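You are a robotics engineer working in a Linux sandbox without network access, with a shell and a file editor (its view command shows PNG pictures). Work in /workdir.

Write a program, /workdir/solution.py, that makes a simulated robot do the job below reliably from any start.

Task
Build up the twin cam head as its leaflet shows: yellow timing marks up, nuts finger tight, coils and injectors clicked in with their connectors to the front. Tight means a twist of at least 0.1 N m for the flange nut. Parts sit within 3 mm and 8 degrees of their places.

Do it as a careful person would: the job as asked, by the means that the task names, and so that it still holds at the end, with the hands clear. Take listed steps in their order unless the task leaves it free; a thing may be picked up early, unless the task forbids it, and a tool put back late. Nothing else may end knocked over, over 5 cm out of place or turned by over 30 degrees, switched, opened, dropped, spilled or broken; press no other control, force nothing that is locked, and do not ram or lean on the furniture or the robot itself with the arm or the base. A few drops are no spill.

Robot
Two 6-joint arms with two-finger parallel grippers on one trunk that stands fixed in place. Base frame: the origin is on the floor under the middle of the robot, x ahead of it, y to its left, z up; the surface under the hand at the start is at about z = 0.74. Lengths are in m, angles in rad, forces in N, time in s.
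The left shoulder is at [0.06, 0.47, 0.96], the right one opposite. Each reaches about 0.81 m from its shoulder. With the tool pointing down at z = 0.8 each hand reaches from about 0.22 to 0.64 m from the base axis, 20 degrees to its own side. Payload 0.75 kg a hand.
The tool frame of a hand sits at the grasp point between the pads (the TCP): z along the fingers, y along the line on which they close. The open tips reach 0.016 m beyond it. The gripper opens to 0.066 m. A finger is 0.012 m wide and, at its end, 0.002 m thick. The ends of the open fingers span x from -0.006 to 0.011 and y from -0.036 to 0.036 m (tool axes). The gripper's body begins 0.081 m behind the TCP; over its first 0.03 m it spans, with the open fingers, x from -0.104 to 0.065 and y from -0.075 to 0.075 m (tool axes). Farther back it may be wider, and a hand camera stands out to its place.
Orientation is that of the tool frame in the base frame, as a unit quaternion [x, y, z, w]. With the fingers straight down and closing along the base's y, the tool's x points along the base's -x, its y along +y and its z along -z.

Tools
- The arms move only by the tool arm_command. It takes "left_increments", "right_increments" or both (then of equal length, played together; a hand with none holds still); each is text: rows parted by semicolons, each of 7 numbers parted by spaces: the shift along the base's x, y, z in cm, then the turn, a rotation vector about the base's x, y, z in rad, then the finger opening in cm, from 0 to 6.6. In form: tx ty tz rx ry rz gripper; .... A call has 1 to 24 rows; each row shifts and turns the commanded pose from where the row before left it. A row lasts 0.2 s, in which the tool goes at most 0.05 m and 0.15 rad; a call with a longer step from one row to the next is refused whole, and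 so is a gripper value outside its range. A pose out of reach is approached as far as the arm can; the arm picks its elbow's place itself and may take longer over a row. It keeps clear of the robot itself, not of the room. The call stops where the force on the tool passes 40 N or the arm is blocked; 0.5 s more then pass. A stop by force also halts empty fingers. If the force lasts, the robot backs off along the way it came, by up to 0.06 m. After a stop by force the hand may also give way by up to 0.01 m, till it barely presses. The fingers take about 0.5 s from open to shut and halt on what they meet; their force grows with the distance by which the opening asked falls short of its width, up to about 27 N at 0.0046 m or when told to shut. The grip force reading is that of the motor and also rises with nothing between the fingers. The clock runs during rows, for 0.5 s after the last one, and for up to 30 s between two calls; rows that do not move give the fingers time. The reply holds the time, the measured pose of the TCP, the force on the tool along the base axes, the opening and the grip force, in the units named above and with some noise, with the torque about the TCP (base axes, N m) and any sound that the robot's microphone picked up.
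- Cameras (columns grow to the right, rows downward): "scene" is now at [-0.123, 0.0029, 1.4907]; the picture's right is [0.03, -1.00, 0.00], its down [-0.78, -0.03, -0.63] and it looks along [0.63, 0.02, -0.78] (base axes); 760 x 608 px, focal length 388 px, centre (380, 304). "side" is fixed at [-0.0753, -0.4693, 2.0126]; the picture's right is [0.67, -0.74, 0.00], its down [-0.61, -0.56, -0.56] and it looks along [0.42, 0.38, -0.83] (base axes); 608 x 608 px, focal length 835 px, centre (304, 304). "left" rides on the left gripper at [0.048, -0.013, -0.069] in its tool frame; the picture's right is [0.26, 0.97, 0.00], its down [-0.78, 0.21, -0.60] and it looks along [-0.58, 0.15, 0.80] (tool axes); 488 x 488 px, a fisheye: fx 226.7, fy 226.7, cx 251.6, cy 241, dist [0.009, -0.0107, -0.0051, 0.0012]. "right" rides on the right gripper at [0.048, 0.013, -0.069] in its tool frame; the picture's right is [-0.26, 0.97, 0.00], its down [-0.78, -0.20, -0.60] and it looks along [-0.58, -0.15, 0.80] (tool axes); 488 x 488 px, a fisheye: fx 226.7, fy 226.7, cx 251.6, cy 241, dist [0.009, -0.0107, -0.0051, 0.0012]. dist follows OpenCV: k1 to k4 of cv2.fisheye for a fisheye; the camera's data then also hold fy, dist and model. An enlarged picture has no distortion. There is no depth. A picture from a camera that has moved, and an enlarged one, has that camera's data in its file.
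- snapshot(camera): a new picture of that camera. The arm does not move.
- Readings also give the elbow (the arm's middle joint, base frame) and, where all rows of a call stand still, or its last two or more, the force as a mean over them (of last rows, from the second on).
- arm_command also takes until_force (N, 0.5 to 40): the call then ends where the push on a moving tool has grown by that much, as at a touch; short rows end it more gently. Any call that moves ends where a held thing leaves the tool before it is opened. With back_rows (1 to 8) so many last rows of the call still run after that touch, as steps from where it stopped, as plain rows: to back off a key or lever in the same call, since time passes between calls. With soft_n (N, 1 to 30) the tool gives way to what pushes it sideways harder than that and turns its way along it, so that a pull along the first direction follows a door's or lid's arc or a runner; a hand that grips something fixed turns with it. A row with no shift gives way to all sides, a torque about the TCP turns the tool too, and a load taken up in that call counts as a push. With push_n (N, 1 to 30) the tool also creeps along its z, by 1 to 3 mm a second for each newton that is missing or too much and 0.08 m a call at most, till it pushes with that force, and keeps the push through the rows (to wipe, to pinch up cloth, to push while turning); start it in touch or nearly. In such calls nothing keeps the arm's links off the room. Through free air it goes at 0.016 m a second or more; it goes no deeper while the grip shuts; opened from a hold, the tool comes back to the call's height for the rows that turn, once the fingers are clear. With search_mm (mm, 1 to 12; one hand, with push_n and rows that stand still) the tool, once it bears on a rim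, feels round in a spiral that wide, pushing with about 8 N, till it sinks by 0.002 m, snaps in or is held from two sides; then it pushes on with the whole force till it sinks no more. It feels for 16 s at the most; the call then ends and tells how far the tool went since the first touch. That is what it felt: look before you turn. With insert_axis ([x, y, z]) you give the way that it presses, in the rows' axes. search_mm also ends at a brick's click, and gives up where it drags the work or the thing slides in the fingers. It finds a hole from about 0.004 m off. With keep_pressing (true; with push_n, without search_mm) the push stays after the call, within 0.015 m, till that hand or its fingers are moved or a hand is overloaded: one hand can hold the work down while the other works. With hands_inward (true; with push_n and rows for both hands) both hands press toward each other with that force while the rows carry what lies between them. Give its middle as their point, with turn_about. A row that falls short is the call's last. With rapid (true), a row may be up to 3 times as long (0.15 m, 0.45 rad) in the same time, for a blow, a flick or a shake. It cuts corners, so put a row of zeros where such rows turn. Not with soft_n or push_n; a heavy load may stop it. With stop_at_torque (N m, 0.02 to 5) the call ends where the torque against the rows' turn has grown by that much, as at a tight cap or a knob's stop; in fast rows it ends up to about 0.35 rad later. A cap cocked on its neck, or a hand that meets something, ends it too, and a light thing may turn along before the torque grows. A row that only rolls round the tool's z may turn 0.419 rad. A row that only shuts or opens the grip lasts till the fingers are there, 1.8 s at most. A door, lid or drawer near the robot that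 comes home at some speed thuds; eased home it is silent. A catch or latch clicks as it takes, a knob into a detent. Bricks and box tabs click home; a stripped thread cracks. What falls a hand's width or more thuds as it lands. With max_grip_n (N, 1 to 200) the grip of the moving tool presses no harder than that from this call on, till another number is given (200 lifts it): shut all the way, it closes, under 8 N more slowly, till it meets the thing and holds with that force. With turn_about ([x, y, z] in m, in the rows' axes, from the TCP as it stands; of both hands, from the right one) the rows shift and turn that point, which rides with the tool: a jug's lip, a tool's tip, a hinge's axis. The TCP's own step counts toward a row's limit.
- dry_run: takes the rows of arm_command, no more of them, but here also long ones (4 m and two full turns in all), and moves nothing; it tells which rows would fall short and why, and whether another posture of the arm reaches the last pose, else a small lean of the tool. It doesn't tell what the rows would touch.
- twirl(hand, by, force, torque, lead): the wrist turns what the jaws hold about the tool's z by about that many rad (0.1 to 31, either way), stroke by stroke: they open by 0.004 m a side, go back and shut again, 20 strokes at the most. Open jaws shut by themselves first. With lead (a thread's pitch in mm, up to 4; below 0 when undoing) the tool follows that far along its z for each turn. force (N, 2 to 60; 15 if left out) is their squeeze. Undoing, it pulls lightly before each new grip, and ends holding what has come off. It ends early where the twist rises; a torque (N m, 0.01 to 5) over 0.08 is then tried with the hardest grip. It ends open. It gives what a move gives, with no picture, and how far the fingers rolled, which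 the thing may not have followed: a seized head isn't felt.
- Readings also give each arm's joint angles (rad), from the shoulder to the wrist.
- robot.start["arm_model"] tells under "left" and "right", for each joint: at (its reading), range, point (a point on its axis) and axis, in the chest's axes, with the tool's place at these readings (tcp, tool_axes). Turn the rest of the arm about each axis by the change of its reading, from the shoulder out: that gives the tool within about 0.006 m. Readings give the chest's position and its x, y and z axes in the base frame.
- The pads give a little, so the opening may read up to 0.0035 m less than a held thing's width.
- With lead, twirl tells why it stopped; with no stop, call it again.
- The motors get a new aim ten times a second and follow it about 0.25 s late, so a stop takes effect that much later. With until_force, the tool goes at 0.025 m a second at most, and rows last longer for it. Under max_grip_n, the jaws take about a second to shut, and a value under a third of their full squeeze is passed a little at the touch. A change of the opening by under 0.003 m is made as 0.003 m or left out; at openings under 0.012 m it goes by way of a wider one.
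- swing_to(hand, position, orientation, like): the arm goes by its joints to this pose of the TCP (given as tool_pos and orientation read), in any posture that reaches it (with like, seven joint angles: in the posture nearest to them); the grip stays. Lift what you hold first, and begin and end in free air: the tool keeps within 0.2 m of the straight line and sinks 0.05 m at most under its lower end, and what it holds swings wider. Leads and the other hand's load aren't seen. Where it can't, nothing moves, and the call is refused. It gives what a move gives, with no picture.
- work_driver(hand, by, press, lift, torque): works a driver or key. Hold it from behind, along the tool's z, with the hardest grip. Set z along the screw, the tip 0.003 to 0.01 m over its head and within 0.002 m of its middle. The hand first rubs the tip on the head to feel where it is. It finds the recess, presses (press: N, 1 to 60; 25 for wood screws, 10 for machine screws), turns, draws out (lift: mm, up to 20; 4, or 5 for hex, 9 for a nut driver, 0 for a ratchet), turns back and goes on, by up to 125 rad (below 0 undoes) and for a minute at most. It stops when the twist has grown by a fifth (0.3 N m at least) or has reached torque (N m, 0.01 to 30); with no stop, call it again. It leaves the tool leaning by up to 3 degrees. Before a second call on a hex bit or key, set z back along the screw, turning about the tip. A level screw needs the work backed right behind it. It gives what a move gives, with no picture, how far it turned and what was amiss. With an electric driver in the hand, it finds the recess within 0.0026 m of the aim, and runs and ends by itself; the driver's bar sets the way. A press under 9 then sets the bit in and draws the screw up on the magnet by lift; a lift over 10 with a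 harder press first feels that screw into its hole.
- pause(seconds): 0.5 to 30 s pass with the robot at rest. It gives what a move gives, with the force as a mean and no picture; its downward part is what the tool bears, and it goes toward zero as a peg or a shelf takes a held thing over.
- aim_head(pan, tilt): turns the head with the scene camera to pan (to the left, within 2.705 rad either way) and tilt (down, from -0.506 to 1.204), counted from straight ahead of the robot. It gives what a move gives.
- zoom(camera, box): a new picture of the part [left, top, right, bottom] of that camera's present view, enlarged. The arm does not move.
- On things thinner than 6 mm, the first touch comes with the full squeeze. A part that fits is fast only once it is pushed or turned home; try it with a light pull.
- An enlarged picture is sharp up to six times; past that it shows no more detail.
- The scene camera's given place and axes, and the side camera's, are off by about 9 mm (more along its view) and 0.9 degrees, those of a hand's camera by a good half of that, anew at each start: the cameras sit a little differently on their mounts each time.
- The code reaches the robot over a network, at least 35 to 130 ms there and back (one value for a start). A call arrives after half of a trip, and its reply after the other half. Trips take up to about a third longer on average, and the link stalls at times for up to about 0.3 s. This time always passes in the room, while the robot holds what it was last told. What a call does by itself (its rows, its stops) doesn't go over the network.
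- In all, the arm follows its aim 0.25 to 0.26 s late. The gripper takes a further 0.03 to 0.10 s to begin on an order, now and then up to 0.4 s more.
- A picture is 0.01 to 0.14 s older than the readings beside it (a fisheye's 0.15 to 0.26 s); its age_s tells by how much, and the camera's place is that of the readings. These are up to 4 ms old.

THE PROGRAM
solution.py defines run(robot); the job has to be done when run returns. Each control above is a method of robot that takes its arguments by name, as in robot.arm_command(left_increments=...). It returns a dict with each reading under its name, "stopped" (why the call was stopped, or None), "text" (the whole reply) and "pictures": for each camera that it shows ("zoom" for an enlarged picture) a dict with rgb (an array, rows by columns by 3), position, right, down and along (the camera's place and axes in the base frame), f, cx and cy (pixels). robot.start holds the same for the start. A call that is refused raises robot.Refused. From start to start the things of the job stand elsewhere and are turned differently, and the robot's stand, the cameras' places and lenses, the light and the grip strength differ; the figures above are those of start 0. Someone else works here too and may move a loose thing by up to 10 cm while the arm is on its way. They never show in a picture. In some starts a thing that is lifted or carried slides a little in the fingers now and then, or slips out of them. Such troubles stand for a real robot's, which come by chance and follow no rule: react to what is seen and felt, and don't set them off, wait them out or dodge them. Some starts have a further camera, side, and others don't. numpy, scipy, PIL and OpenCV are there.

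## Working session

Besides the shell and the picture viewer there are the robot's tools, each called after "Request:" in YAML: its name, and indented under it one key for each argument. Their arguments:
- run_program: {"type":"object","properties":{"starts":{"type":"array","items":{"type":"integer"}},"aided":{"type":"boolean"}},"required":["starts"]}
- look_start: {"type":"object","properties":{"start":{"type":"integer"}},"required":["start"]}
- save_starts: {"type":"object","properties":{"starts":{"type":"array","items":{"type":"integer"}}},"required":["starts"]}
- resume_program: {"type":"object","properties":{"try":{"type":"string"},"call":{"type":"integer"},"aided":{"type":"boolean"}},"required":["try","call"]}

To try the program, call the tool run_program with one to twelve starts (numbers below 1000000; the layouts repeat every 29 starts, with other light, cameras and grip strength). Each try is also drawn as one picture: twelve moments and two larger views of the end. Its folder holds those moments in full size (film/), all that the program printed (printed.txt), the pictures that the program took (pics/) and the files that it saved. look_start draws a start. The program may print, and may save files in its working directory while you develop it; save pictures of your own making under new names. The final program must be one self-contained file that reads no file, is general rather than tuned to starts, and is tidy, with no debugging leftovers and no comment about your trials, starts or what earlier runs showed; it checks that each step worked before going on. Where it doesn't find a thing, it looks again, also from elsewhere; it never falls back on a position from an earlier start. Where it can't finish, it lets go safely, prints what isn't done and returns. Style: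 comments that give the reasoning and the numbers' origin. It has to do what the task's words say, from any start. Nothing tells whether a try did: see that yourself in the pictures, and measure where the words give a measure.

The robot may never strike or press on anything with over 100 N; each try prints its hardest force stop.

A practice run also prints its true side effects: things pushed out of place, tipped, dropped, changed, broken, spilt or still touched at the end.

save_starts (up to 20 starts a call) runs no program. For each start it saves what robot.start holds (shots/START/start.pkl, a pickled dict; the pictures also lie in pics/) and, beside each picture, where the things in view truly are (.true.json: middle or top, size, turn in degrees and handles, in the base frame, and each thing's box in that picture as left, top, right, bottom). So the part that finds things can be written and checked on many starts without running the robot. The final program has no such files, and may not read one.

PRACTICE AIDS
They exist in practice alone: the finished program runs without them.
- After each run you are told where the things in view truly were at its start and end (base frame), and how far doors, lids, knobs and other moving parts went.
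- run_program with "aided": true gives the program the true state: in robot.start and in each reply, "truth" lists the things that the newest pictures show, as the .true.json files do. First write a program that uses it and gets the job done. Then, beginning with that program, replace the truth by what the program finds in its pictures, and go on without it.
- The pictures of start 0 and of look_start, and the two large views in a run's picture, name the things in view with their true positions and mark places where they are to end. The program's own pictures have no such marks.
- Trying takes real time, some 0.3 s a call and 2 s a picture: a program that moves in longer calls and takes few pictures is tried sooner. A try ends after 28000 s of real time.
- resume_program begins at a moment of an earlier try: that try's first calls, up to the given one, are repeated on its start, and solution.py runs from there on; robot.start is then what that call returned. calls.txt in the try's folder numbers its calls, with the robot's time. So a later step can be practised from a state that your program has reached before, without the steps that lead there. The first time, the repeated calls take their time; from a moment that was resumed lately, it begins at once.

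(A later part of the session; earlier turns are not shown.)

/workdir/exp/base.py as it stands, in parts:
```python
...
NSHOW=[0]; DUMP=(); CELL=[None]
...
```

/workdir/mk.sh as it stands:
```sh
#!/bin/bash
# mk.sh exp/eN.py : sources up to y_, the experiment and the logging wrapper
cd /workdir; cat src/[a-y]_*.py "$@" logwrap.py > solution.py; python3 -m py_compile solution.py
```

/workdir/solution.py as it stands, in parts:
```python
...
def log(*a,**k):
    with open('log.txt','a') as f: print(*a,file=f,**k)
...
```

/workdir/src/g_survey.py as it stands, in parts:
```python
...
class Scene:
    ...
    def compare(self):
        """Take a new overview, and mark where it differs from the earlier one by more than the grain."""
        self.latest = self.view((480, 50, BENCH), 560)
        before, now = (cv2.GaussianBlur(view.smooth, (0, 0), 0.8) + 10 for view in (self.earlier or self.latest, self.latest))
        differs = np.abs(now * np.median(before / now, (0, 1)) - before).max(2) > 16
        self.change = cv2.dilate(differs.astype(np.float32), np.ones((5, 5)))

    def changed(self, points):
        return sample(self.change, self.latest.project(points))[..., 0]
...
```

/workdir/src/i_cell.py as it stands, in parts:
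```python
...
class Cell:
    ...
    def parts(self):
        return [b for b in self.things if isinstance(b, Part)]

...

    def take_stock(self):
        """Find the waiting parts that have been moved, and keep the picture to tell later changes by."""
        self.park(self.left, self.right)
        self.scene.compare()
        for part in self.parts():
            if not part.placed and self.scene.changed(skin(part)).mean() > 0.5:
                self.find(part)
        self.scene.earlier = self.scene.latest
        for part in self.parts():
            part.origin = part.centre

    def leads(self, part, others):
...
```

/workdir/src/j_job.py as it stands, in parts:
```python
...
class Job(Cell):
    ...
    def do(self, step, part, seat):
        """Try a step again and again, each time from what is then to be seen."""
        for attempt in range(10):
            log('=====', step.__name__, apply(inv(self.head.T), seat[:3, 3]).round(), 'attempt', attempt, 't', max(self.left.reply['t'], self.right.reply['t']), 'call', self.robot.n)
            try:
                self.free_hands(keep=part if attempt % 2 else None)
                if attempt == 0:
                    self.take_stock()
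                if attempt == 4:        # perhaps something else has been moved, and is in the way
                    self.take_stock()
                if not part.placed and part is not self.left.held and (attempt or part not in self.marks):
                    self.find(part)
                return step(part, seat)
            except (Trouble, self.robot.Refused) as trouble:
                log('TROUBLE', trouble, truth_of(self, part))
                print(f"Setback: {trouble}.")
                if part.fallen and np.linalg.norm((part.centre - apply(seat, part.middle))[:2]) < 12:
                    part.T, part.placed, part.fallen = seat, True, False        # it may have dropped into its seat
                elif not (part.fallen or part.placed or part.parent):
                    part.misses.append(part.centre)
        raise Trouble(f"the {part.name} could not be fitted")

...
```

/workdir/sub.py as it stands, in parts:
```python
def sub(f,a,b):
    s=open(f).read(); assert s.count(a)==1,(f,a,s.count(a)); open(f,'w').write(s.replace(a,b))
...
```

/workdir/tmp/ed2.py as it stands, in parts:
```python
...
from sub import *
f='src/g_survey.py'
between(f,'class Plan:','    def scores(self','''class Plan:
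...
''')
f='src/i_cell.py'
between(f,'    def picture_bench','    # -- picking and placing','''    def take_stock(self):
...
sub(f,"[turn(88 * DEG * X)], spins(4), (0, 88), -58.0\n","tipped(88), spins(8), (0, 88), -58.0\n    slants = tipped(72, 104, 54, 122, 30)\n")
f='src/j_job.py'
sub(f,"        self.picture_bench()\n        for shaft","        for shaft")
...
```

```bash
cd /workdir && cat src/f_look.py src/g_plan.py logwrap.py
```

```text
def find_camera_mount(arm):
    """Find the hand's camera from how it sees its own fingers at three openings."""
    shots = []
    for opening in (66, 40, 20):
        arm.grip(opening)
        picture = arm.robot.zoom(camera=arm.side, box=[130, 130, 370, 370])["pictures"]["zoom"]
        shots.append((View(picture, arm.camera), [Body("finger", f.T, f.shape, arm.hand) for f in arm.fingers]))
    # The given place of the camera lies some 5 mm too near the fingertips, and up to 10 mm off that.
    steps = [shift(*s) for s in itertools.product(np.arange(-12, 12.1, 1.5), np.arange(-12, 12.1, 1.5), range(-8, 19, 2))]
    motions = arm.hand.T @ np.array(steps) @ inv(arm.hand.T)
    best = steps[np.argmax(sum(sweep(view, fingers, motions, 4) for view, fingers in shots))]
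    arm.camera.T = inv(best) @ arm.camera.T
    fit = Fit(dict(shots), None, {arm.camera: [3, 3, 3] + [0.5 * DEG] * 3}, doubts=(10, 8, 6, 4, 3, 2, 1.5, 1, 1))
    return fit


def sight(arm, marks, view):
    """Find the hand from its camera's view of things whose places are known."""
    believed, doubt = arm.hand.T, arm.calibration.doubt(arm.q)
    obstacles = arm.fingers + [arm.held] * bool(arm.held)
    if Fit([view], marks, {}, obstacles, (1,)).votes()[1] < 60:     # too little of them is in view
        return None
    spread = np.sqrt(np.trace(doubt[:3, :3]))
    for widen in (1, 2, 4):
        arm.hand.T = believed
        if spread * widen > 1.8:
            cast_about(view, marks, arm.hand, doubt * widen ** 2, obstacles, tries=3000 + widen)
        fit = Fit([view], marks, {arm.hand: doubt * (3 * widen) ** 2}, obstacles, (5, 4, 3, 2, 1.5, 1, 1), {arm.hand: believed})
        if fit.quality() > 0.55:
            return fit
    arm.hand.T = believed
    return None


def likeliest(view, part, doubts, obstacles):
    """Fit a part to a hand's picture.  Where it shows poorly, other guesses get their chance: a wider
    search, other turns of a hexagon, other distances of a held part.  Returns the winning guess and its doubts."""
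    guesses, spreads = [(part.T, doubts), (part.T, 9 * doubts)], np.sqrt(np.diag(doubts))
    if spreads[5] > 0.2:
        guesses[1:] = [(part.T @ turn(angle * DEG * Z), doubts) for angle in (-20, 20)]
    if part.parent and spreads[0] > 0.5:
        ray = unit(apply(part.T, part.middle) - view.camera.T[:3, 3])
        guesses += [(shift(*ray * far) @ part.T, doubts) for far in (-3, 3, -6, 6)]
    best = (-1.0,)
    for k, (T, spread) in enumerate(guesses):
        part.T = T
        cast_about(view, [part], part, spread, obstacles, blurs=(6, 4, 2), tries=1200)
        quality = Fit([view], [part], {part: spread}, obstacles, (4, 3, 2, 1.5, 1), {part: T}).quality()
        log('   guess', k, '%.2f' % quality)
        best = max(best, (quality - 0.06 * (k > 0), part.T, T, spread), key=lambda b: b[0])
        if quality > 0.7:
            break
    part.T = best[1]
    return best[2:]


# ---------------------------------------------------------------- room for the hand

BENCH = 740.0
NEAREST, FARTHEST = 200.0, 740.0    # the hands reach the bench between these x


def box_points(xs, ys, zs, step=15):
    lines = [np.linspace(a, b, int(abs(b - a) / step) + 2) for a, b in (xs, ys, zs)]
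    points = np.array(list(itertools.product(*lines)))
    return points[np.any((points == points.min(0)) | (points == points.max(0)), 1)]


def hand_points(arm, opening):
    """Points on the hand's skin: the fingers, their rail, the fisheye and the bracket opposite."""
    points = []
    for side, back in itertools.product((-1, 1), (0, 4, 8, 13, 19, 26, 34, 43, 52, 65, 80)):
        front, rear = 5.2 + 0.193 * back, -5.2 - 0.339 * back
        for x, y in itertools.product(np.linspace(front, rear, 4), (0.094 * back, 0.8 + 0.488 * back)):
            points.append((x, side * (opening / 2 + y), -back))
    lens = arm.camera.T[1, 3]
    return np.vstack([points, box_points((-45, 22), (-75, 75), (-130, -96)), box_points((-110, -45), (-30, 30), (-150, -96)),
                      box_points((30, 54), (lens - 14, lens + 14), (-96, -78)), box_points((22, 60), (lens - 20, lens + 20), (-125, -96))])


def skin(body):
    """Points on a body's edges, round faces and corners, in its parent's frame."""
    rows = body.shape.rows
    round_rows = rows[rows[:, 7] > 0]
    rings = [polygon(r[:3], r[7], 6, r[3:6]) for r in round_rows]
    return apply(body.T, np.vstack([rows[rows[:, 7] == 0, :3], *rings, *body.shape.corners]))


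def clearance(points, bodies, most=30.0, bench=True):
    """The least distance from these points to the bodies and the bench."""
    least = min(most, points[:, 2].min() - BENCH) if bench else most
    for body in bodies:
        local = apply(inv(body.world), points)
        low, high = local.min(0), local.max(0)
        for normals, offsets, middle, radius in body.shape.solids:
            if np.linalg.norm(middle - np.clip(middle, low, high)) < radius + least:
                least = min(least, (local @ normals.T - offsets).max(1).min())
    return least


def posture(arm, hand):
    """The joints for this pose of the hand, with the elbow up and the wrist bent down."""
    away = hand[:3, 3] - arm.kinematics.shoulder
    waist = np.arctan2(away[1], away[0]) * arm.kinematics.axes[0][2]
    roll = wrap(np.arctan2(away[1], away[0]) - np.arctan2(-hand[0, 1], hand[1, 1])) * arm.kinematics.axes[0][2]
    return arm.joints_for(hand, np.array([waist, 0.4, 1.4, 0, 0.9, roll]))


def ease(arm, hand):
    """How comfortably the arm reaches a pose: 1 well, 0 barely, less not at all.  A stretched elbow
    and a straight wrist both blow up the scatter of the commands, and the robot keeps the wrist
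    (215 mm behind the fingertips) out of the 170 mm in front of its trunk."""
    q = posture(arm, hand)
    if q is None:
        return -1.0
    return min((q[2] - 0.35) / 0.45, (q[4] - 0.15) / 0.35, (2.3 - abs(q[3])) / 0.5, (2.85 - abs(q[5])) / 0.4,
               (arm.kinematics.high[1] - 0.05 - q[1]) / 0.1, (apply(hand, -215 * Z)[0] - 175) / 30, 1.0)


def within_reach(arm, hand):
    """This pose, tipped about the fingertips as little as makes it easy to reach."""
    away = hand[:3, 3] - arm.kinematics.shoulder
    axis = unit(np.cross(away, Z))
    poses = [moved(hand, np.r_[0, 0, 0, axis * angle * DEG]) for angle in (0, 3, -3, 6, -6, 10, -10, 15, -15, 21, -21, 28, -28)]
    return next((T for T in poses if ease(arm, T) > 0.2), hand)


def travel(arm, goal, obstacles, **options):
    """Up, across and down to the goal, no higher than clears the obstacles."""
    points = hand_points(arm, max(arm.width, arm.opening))
    if arm.held:
        points = np.vstack([points, skin(arm.held)])
    obstacles = [b for b in obstacles if b is not arm.held]
    start = arm.hand.T
    for height in np.arange(min(start[2, 3], goal[2, 3]), 1100, 15):
        a, b = (within_reach(arm, shift(z=height - T[2, 3]) @ T) if T[2, 3] < height else T for T in (start, goal))
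        way = difference(b, a)
        n = int(np.linalg.norm(way[:3]) / 15 + np.linalg.norm(way[3:]) / 0.1) + 2
        if all(clearance(apply(moved(a, way * s), points), obstacles) > 12 for s in np.linspace(0, 1, n)):
            break
    stops = [T for T in (a, b) if T is not start and T is not goal]
    return arm.go(*stops, goal, **options)


# ---- development only
import pickle, time, traceback
np.set_printoptions(precision=2, suppress=True, linewidth=200)
LOG=[]
class Logged:
    def __init__(s,robot): s._r=robot; s.start=robot.start; s.Refused=robot.Refused; s.n=0; s.add('start',{},robot.start)
    def add(s,name,kw,r):
        d={k:v for k,v in r.items() if k not in('pictures',)}; d['call']=name; d['kw']=kw; d['n']=s.n
        d['pictures']={k:{a:b for a,b in p.items() if a!='rgb'} for k,p in r.get('pictures',{}).items()}
        LOG.append(d)
    def __getattr__(s,name):
        f=getattr(s._r,name)
        def call(**kw):
            r=f(**kw); s.n+=1; s.add(name,kw,r); return r
        return call
def log(*a,**k):
    with open('log.txt','a') as f: print(*a,file=f,**k)
def note(**kw): LOG[-1].setdefault('notes',{}).update(kw)
def run(robot):
    try: experiment(Logged(robot))
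    except Exception: print(traceback.format_exc())
    finally: pickle.dump(LOG,open('log.pkl','wb'))
class _P(pickle.Pickler):
    def persistent_id(s,o):
        if isinstance(o,Logged): return 'robot'
        if isinstance(o,type) and globals().get(o.__name__) is o and o.__module__==__name__: return 'class '+o.__name__
    def reducer_override(s,o):
        if type(o).__module__==__name__ and not isinstance(o,(type,Logged)) and hasattr(o,'__dict__') and not callable(o): return (object.__new__,(type(o),),o.__dict__)
        return NotImplemented
def checkpoint(cell,name):
    with open('ck_%s.pkl'%name,'wb') as f: _P(f).dump((cell,cell.robot.n))
    log('== checkpoint',name,'call',cell.robot.n)

def restore(robot,path):
    class U(pickle.Unpickler):
        def persistent_load(s,p): return robot if p=='robot' else globals()[p[6:]]
    cell,robot.n=U(open(path,'rb')).load(); return cell
```

```bash
cd /workdir && cat > tmp/ed3.py <<'EOF'
import sys; sys.path.insert(0,'/workdir')
from sub import sub, between
sub('src/j_job.py','''                if attempt == 0:
                    self.take_stock()
                if attempt == 4:        # perhaps something else has been moved, and is in the way
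                    self.take_stock()
''','''                if attempt in (0, 4):       # something else may have been moved, and be in the way
                    self.take_stock(anew=attempt == 0)
''')
sub('src/i_cell.py','''    def take_stock(self):
        """Find the waiting parts that have been moved, and keep the picture to tell later changes by."""''','''    def take_stock(self, anew):
        """Find the waiting parts that have been moved, and if asked keep the picture to tell later changes by."""''')
sub('src/i_cell.py','''        self.scene.earlier = self.scene.latest
        for part in self.parts():
            part.origin = part.centre
''','''        if anew:
            self.scene.earlier = self.scene.latest
            for part in self.parts():
                part.origin = part.centre
''')
sub('src/g_survey.py','''        self.change = cv2.dilate(differs.astype(np.float32), np.ones((5, 5)))
''','''        self.change = cv2.dilate(differs.astype(np.float32), np.ones((5, 5)))
        show_change(self, np.abs(now * np.median(before / now, (0, 1)) - before).max(2))
''')
EOF
python3 tmp/ed3.py; cat >> exp/base.py <<'EOF'
def show_change(scene,d):
    NSHOW[0]+=1; log('  [v%03d] change p50 %.1f p99 %.1f p99.9 %.1f share %.4f'%(NSHOW[0],*np.percentile(d,(50,99,99.9)),(d>16).mean()))
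    im=scene.latest.rgb.copy(); m=scene.change>0; e=m&~(cv2.erode(scene.change,np.ones((3,3)))>0); im[e]=(255,0,255)
    cv2.imwrite('v%03d_change.jpg'%NSHOW[0],np.hstack([im,np.dstack([np.clip(d*6,0,255).astype(np.uint8)]*3)])[...,::-1])
EOF
./mk.sh exp/base.py exp/full.py; cp solution.py old/sol_055.py; cat src/b_vision.py
```

```text
# ---------------------------------------------------------------- shapes and their fit to pictures

class Shape:
    """What a camera sees of a rigid thing: points on its sharp edges, points on the axes of
    its round faces (whose outline depends on the view) and convex solids that hide edges."""

    def __init__(self, spacing=3.0):
        self.spacing = spacing
        self.rows = []      # point, direction, length that it stands for, radius of a round face
        self.solids = []    # per solid: outward normals and offsets, middle, radius
        self.corners = []   # of all the solids

    def line(self, a, b, radius=0.0):
        a, b = np.array(a, float), np.array(b, float)
        length = np.linalg.norm(b - a)
        n = max(2, int(round(length / self.spacing)))
        for s in (np.arange(n) + 0.5) / n:
            for r in ((radius, -radius) if radius else (0.0,)):
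                self.rows.append(np.r_[a + s * (b - a), unit(b - a), length / n, r])

    def outline(self, corners, closed=True):
        corners = list(corners)
        for a, b in zip(corners, corners[1:] + corners[:closed]):
            self.line(a, b)

    def circle(self, middle, radius, axis=Z, arc=(0, 2 * np.pi)):
        u, v = plane_axes(axis)
        span = arc[1] - arc[0]
        n = max(int(span * 2.5), int(round(span * radius / self.spacing)), 2)
        for a in arc[0] + span * (np.arange(n) + 0.5) / n:
            self.rows.append(np.r_[middle + radius * (np.cos(a) * u + np.sin(a) * v),
                                   np.cos(a) * v - np.sin(a) * u, span * radius / n, 0])

    def solid(self, ring_a, ring_b):
        """The convex body between two rings of corners, a little shrunk so that it doesn't
        hide its own visible edges."""
        a, b = np.array(ring_a, float), np.array(ring_b, float)
        corners = np.vstack([a, b])
        middle = corners.mean(0)
        self.corners.extend(corners)
        normals = unit(np.vstack([np.cross(np.roll(a, -1, 0) - a, b - a),
                                  np.cross(a[1] - a[0], a[2] - a[0]), np.cross(b[1] - b[0], b[2] - b[0])]))
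        normals *= np.sign(np.sum(normals * (np.vstack([a, a[0], b[0]]) - middle), 1))[:, None]
        self.solids.append((normals, (corners @ normals.T).max(0) - 0.3, middle,
                            np.linalg.norm(corners - middle, axis=1).max()))

    def prism(self, ring, along, edges=True):
        ring = np.array(ring, float)
        self.solid(ring, ring + along)
        if edges:
            self.outline(ring)
            self.outline(ring + along)
            for p in ring:
                self.line(p, p + along)

    def box(self, xs, ys, zs, edges=True):
        self.prism(rectangle(xs, ys, zs[0]), Z * (zs[1] - zs[0]), edges)

    def slab(self, xs, ys, zs, corner):
        """A box whose upright edges are rounded: only the rim of its top is sharp."""
        for side in (0, 1):
            self.line((xs[side], ys[0] + corner, zs[1]), (xs[side], ys[1] - corner, zs[1]))
            self.line((xs[0] + corner, ys[side], zs[1]), (xs[1] - corner, ys[side], zs[1]))
        self.box(xs, ys, zs, edges=False)

    def rod(self, a, b, radius, rims=(True, True), sides=True):
        a, b = np.array(a, float), np.array(b, float)
        axis = unit(b - a)
        self.prism(polygon(a, radius, 10, axis), b - a, edges=False)
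        if sides:
            self.line(a, b, radius)
        for end, wanted in zip((a, b), rims):
            if wanted:
                self.circle(end, radius, axis)

    def done(self):
        self.rows = np.array(self.rows).reshape(-1, 8)
        return self


def plane_axes(axis):
    u = unit(np.cross(Y if abs(axis[1]) < 0.9 else Z, axis))
    return u, np.cross(axis, u)


def polygon(middle, radius, sides, axis=Z, start=0.0):
    u, v = plane_axes(axis)
    angles = start + 2 * np.pi * np.arange(sides)[:, None] / sides
    return middle + radius * (np.cos(angles) * u + np.sin(angles) * v)


def rectangle(xs, ys, z):
    return np.array([(xs[0], ys[0], z), (xs[1], ys[0], z), (xs[1], ys[1], z), (xs[0], ys[1], z)], float)


class Body:
    """A rigid thing, a hand or a camera, placed in its parent (or in the room)."""

    def __init__(self, name, T, shape=None, parent=None):
        self.name, self.T, self.shape, self.parent = name, T, shape, parent

    @property
    def world(self):
        return self.T if self.parent is None else self.parent.world @ self.T

    def rides_on(self, other):
        return self is other or (self.parent is not None and self.parent.rides_on(other))

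    def attach(self, parent):
        world = self.world
        self.parent, self.T = parent, world if parent is None else inv(parent.world) @ world


class View:
    """One picture, with the body of the camera that took it (x right, y down, z ahead)."""

    def __init__(self, picture, camera):
        self.camera = camera
        self.rgb = np.asarray(picture["rgb"])
        self.smooth = cv2.GaussianBlur(self.rgb.astype(np.float32), (0, 0), 0.7)
        self.f, self.centre = picture["f"], np.array([picture["cx"], picture["cy"]], float)
        self.dist = np.array(picture["dist"]) if picture.get("model") == "fisheye" else None
        self.size = np.array(self.rgb.shape[1::-1])

    def bent(self, angle):
        return angle * (1 + sum(k * angle ** (2 * i + 2) for i, k in enumerate(self.dist)))

    def project(self, points):
        p = apply(inv(self.camera.world), points)
        if self.dist is None:
            flat = p[..., :2] / np.maximum(p[..., 2:], 1e-3)
        else:
            off = np.maximum(np.linalg.norm(p[..., :2], axis=-1, keepdims=True), 1e-9)
            flat = p[..., :2] / off * self.bent(np.minimum(np.arctan2(off, p[..., 2:]), 1.5))
        return self.centre + self.f * flat - 0.5    # the given centre counts from the picture's corner

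    def rays(self, pixels):
        flat = (np.asarray(pixels, float) + 0.5 - self.centre) / self.f
        ahead = np.ones(flat.shape[:-1] + (1,))
        if self.dist is not None:
            angle = seen = np.linalg.norm(flat, axis=-1, keepdims=True)
            for _ in range(6):
                angle = angle + seen - self.bent(angle)
            flat, ahead = unit(flat) * np.sin(angle), np.cos(angle)
        return unit(np.concatenate([flat, ahead], -1)) @ self.camera.world[:3, :3].T

    def on_level(self, pixels, z):
        """Where these pixels' rays meet the level plane at that height."""
        eye, rays = self.camera.world[:3, 3], self.rays(pixels)
        return eye + rays * (z - eye[2]) / np.minimum(rays[..., 2:], -1e-3)

    def contains(self, pixels, margin=3):
        inside = np.all((pixels > margin) & (pixels < self.size - 1 - margin), -1)
        if self.dist is not None:       # the fisheye's picture is round
            inside &= np.linalg.norm(pixels - self.centre, axis=-1) < 0.49 * self.size[0] - margin
        return inside

    def colours(self, pixels):
        return sample(self.smooth, pixels)


def edge_field(image, blur):
    """Each pixel's edge direction as (cos, sin) of twice its angle, so that clutter sums to zero."""
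    gx, gy = (cv2.Sobel(image, cv2.CV_32F, *order) / 8 for order in ((1, 0), (0, 1)))
    field = np.dstack([np.mean(gx * gx - gy * gy, 2), np.mean(2 * gx * gy, 2)])
    return cv2.GaussianBlur(field / (np.mean(gx * gx + gy * gy, 2, keepdims=True) + 30), (0, 0), blur)


def sample(image, pixels):
    flat = np.asarray(pixels, np.float32).reshape(-1, 2)
    padded = np.resize(flat, (len(flat) // 512 + 1, 512, 2))      # remap wants short sides
    found = cv2.remap(image, padded, None, cv2.INTER_LINEAR, borderMode=cv2.BORDER_REPLICATE)
    return found.reshape(padded.shape[0] * 512, -1)[:len(flat)].reshape(np.shape(pixels)[:-1] + (-1,))


def hidden(points, eye, bodies):
    """Which of these points some solid hides from the eye."""
    result = np.zeros(len(points), bool)
    for body in bodies:
        back = inv(body.world)
        start, local = apply(back, eye), apply(back, points)
        way = local - start
        towards = unit(way)
        for normals, offsets, middle, radius in body.shape.solids:
            miss = np.sum((middle - start) ** 2) - (towards @ (middle - start)) ** 2
            near = np.flatnonzero((miss < radius ** 2) & ~result)
            if len(near):
                rate = way[near] @ normals.T
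                cross = (offsets - normals @ start) / np.where(np.abs(rate) < 1e-9, 1e-9, rate)
                enter = np.maximum(np.where(rate < 0, cross, 0).max(1), 0)
                leave = np.minimum(np.where(rate < 0, 1, cross).min(1), 1)
                result[near] = enter < leave
    return result


def edge_points(body, view, rows):
    """The edge points of these rows of a shape, and their directions, in the room."""
    T = body.world
    points, directions = apply(T, rows[:, :3]), rows[:, 3:6] @ T[:3, :3].T
    if rows[:, 7].any():        # a round face's outline lies where the line of sight grazes it
        to_eye = view.camera.world[:3, 3] - points
        to_eye -= directions * np.sum(to_eye * directions, 1, keepdims=True)
        radius = rows[:, 7:8]
        sine = np.clip(radius / np.maximum(np.linalg.norm(to_eye, axis=1, keepdims=True), 1e-6), -1, 1)
        points = points + radius * (sine * unit(to_eye) + np.sqrt(1 - sine ** 2) * np.cross(directions, unit(to_eye)))
    return points, directions


class Edges:
    """The edges of one body that one view should show, and where the picture has them."""

    def __init__(self, view, body, obstacles):
        self.view, self.body = view, body
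        points, _ = edge_points(body, view, body.shape.rows)
        self.index = np.flatnonzero(view.contains(view.project(points)))
        self.index = self.index[~hidden(points[self.index], view.camera.world[:3, 3], obstacles)]
        self.rows = body.shape.rows[self.index]

    def place(self):
        self.points, directions = edge_points(self.body, self.view, self.rows)
        self.pixels = self.view.project(self.points)
        step = (self.view.project(self.points + 0.1 * directions) - self.pixels) / 0.1
        self.along = unit(step)
        self.across = self.along[:, ::-1] * (1, -1)
        # Points less than 5 px apart tell the same, so they share one vote.
        self.share = np.minimum(np.linalg.norm(step, axis=1) * self.rows[:, 6] / 5, 1)

    def contrast(self, reach):
        """The change of colour across each edge, at whole pixels out to the reach."""
        steps = np.arange(-reach - 1, reach + 2)[None, :, None, None]
        sides = np.array([-1.5, 0, 1.5])[None, None, :, None]
        spots = self.pixels[:, None, None] + steps * self.across[:, None, None] + sides * self.along[:, None, None]
        profile = self.view.colours(spots).mean(2)
        return np.linalg.norm(profile[:, 2:] - profile[:, :-2], axis=2) / np.sqrt(3)

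    def match(self, doubt):
        """Pair each point with the picture's clearest edge within about `doubt` pixels."""
        self.place()
        reach = int(2 * doubt) + 2
        c = self.contrast(reach)
        left, mid, right = c[:, :-2], c[:, 1:-1], c[:, 2:]
        offsets = np.arange(1 - reach, reach) + 0.5 * (left - right) / np.minimum(left - 2 * mid + right, -1e-6)
        strength = np.where((mid >= left) & (mid > right), np.clip((mid - 4) / 20, 0, 1), 0)   # grain reaches 4
        merit = strength * np.exp(-0.5 * np.minimum((offsets / doubt) ** 2, 50))
        best = (np.arange(len(c)), merit.argmax(1))
        self.offset = np.where(strength[best] > 0, offsets[best], 0)
        self.strength = strength[best]
        self.target = self.pixels + self.offset[:, None] * self.across

    def votes(self, within=1.0):
        """How much of the expected edge length was found in place, and how much was expected."""
        return np.sum(self.share * (self.strength > 0.15) * (np.abs(self.offset) < within)), np.sum(self.share)


def as_covariance(doubts):
    doubts = np.array(doubts, float)
    return doubts if doubts.ndim == 2 else np.diag(np.maximum(doubts, 1e-5) ** 2)


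class Fit:
    """Moves the free bodies till the edges of the seen bodies lie on those in the pictures.

    `free` maps a body to its six doubts (shifts along and turns about its own axes) or to their
    covariance, which also tie it to where it was believed to be.  `doubts` is the narrowing
    search in pixels.  With `seen` None, `views` maps each view to the bodies that it shows."""

    def __init__(self, views, seen, free, obstacles=(), doubts=(6, 4, 2.5, 1.5, 1, 1), ties=None):
        self.free = {body: np.linalg.inv(as_covariance(d)) for body, d in free.items()}
        self.ties = {body: body.T.copy() for body in free} | (ties or {})
        shown = views if seen is None else dict.fromkeys(views, seen)
        for i, doubt in enumerate(doubts):
            if i in (0, len(doubts) // 2):
                self.edges = [Edges(view, body, dict.fromkeys([*bodies, *obstacles]))
                              for view, bodies in shown.items() for body in bodies]
                self.edges = [e for e in self.edges if len(e.rows)]
            for e in self.edges:
                e.match(doubt)
            for _ in range(2 if free else 0):
                self.step(doubt)
        for e in self.edges:
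            e.match(1.0)

    def step(self, doubt):
        bodies = list(self.free)
        normal = block_diag(*self.free.values())
        pull = normal @ np.concatenate([to_six(inv(b.T) @ self.ties[b]) for b in bodies])
        for e in self.edges:
            points, _ = edge_points(e.body, e.view, e.rows)
            pixels = e.view.project(points)
            slope = np.stack([np.sum((e.view.project(points + 0.05 * axis) - pixels) * e.across, 1) / 0.05
                              for axis in np.eye(3)], 1)
            miss = np.sum((e.target - pixels) * e.across, 1)
            # An edge's points err together, hence a whole pixel of noise for each.
            weight = e.share * e.strength / (1 + (miss / (0.6 * doubt)) ** 2) / max(1.0, 0.5 * doubt) ** 2
            J = np.zeros((len(points), 6 * len(bodies)))
            for k, b in enumerate(bodies):
                sign = int(e.body.rides_on(b)) - int(e.view.camera.rides_on(b))
                if sign:
                    T = b.world
                    J[:, 6 * k:6 * k + 3] = sign * slope @ T[:3, :3]
                    J[:, 6 * k + 3:6 * k + 6] = sign * np.cross(points - T[:3, 3], slope) @ T[:3, :3]
            normal += J.T @ (J * weight[:, None])
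            pull += J.T @ (weight * miss)
        covariance = np.linalg.inv(normal)
        change = covariance @ pull
        self.covariance = {b: covariance[6 * k:6 * k + 6, 6 * k:6 * k + 6] for k, b in enumerate(bodies)}
        for k, b in enumerate(bodies):
            b.T = b.T @ from_six(change[6 * k:6 * k + 6])

    def votes(self, bodies=None, view=None):
        chosen = [e.votes() for e in self.edges
                  if (bodies is None or e.body in bodies) and view in (None, e.view)]
        return np.sum(chosen, 0) if chosen else np.zeros(2)

    def quality(self, bodies=None, view=None):
        """The share of the expected edges that the pictures show in place."""
        found, expected = self.votes(bodies, view)
        return found / (expected + 3)


def sweep(view, bodies, motions, blur, obstacles=()):
    """How well the picture shows the bodies after each of these small motions in the room."""
    edges = [e for e in (Edges(view, b, list(dict.fromkeys([*bodies, *obstacles]))) for b in bodies) if len(e.rows)]
    if not edges:
        return np.zeros(len(motions))
    for e in edges:
        e.place()
    points, across, share = (np.concatenate([getattr(e, name) for e in edges]) for name in ("points", "across", "share"))
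    # 300 points spread evenly along the edges are plenty for a coarse score.
    chosen = np.searchsorted(np.cumsum(share), (np.arange(300) + 0.5) / 300 * share.sum())
    points, (nx, ny) = points[chosen], across[chosen].T
    wanted = np.stack([nx * nx - ny * ny, 2 * nx * ny], 1)
    field, scores = edge_field(view.smooth, blur), []
    for part in np.array_split(np.array(motions), len(motions) // 500 + 1):
        moved = points @ part[:, :3, :3].transpose(0, 2, 1) + part[:, None, :3, 3]
        scores.append(np.sum(sample(field, view.project(moved)) * wanted, 2).mean(1))
    return np.concatenate(scores)


def cast_about(view, bodies, mover, doubts, obstacles=(), blurs=(5, 3, 2), tries=2000):
    """Put a body or a camera's carrier in the best of many poses within its doubts.  Each round
    searches more narrowly round the winner of the last."""
    root = np.linalg.cholesky(as_covariance(doubts))
    random = np.random.default_rng(tries)
    for k, blur in enumerate(blurs):
        steps = random.normal(size=(tries >> k, 6)) @ root.T * 0.4 ** k
        steps[0] = 0
        changes = np.tile(np.eye(4), (len(steps), 1, 1))
        changes[:, :3, :3], changes[:, :3, 3] = rot(steps[:, 3:]), steps[:, :3]
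        motions = mover.world @ changes @ inv(mover.world)
        if view.camera.rides_on(mover):
            motions = np.linalg.inv(motions)
        mover.T = mover.T @ changes[np.argmax(sweep(view, bodies, motions, blur, obstacles))]
```

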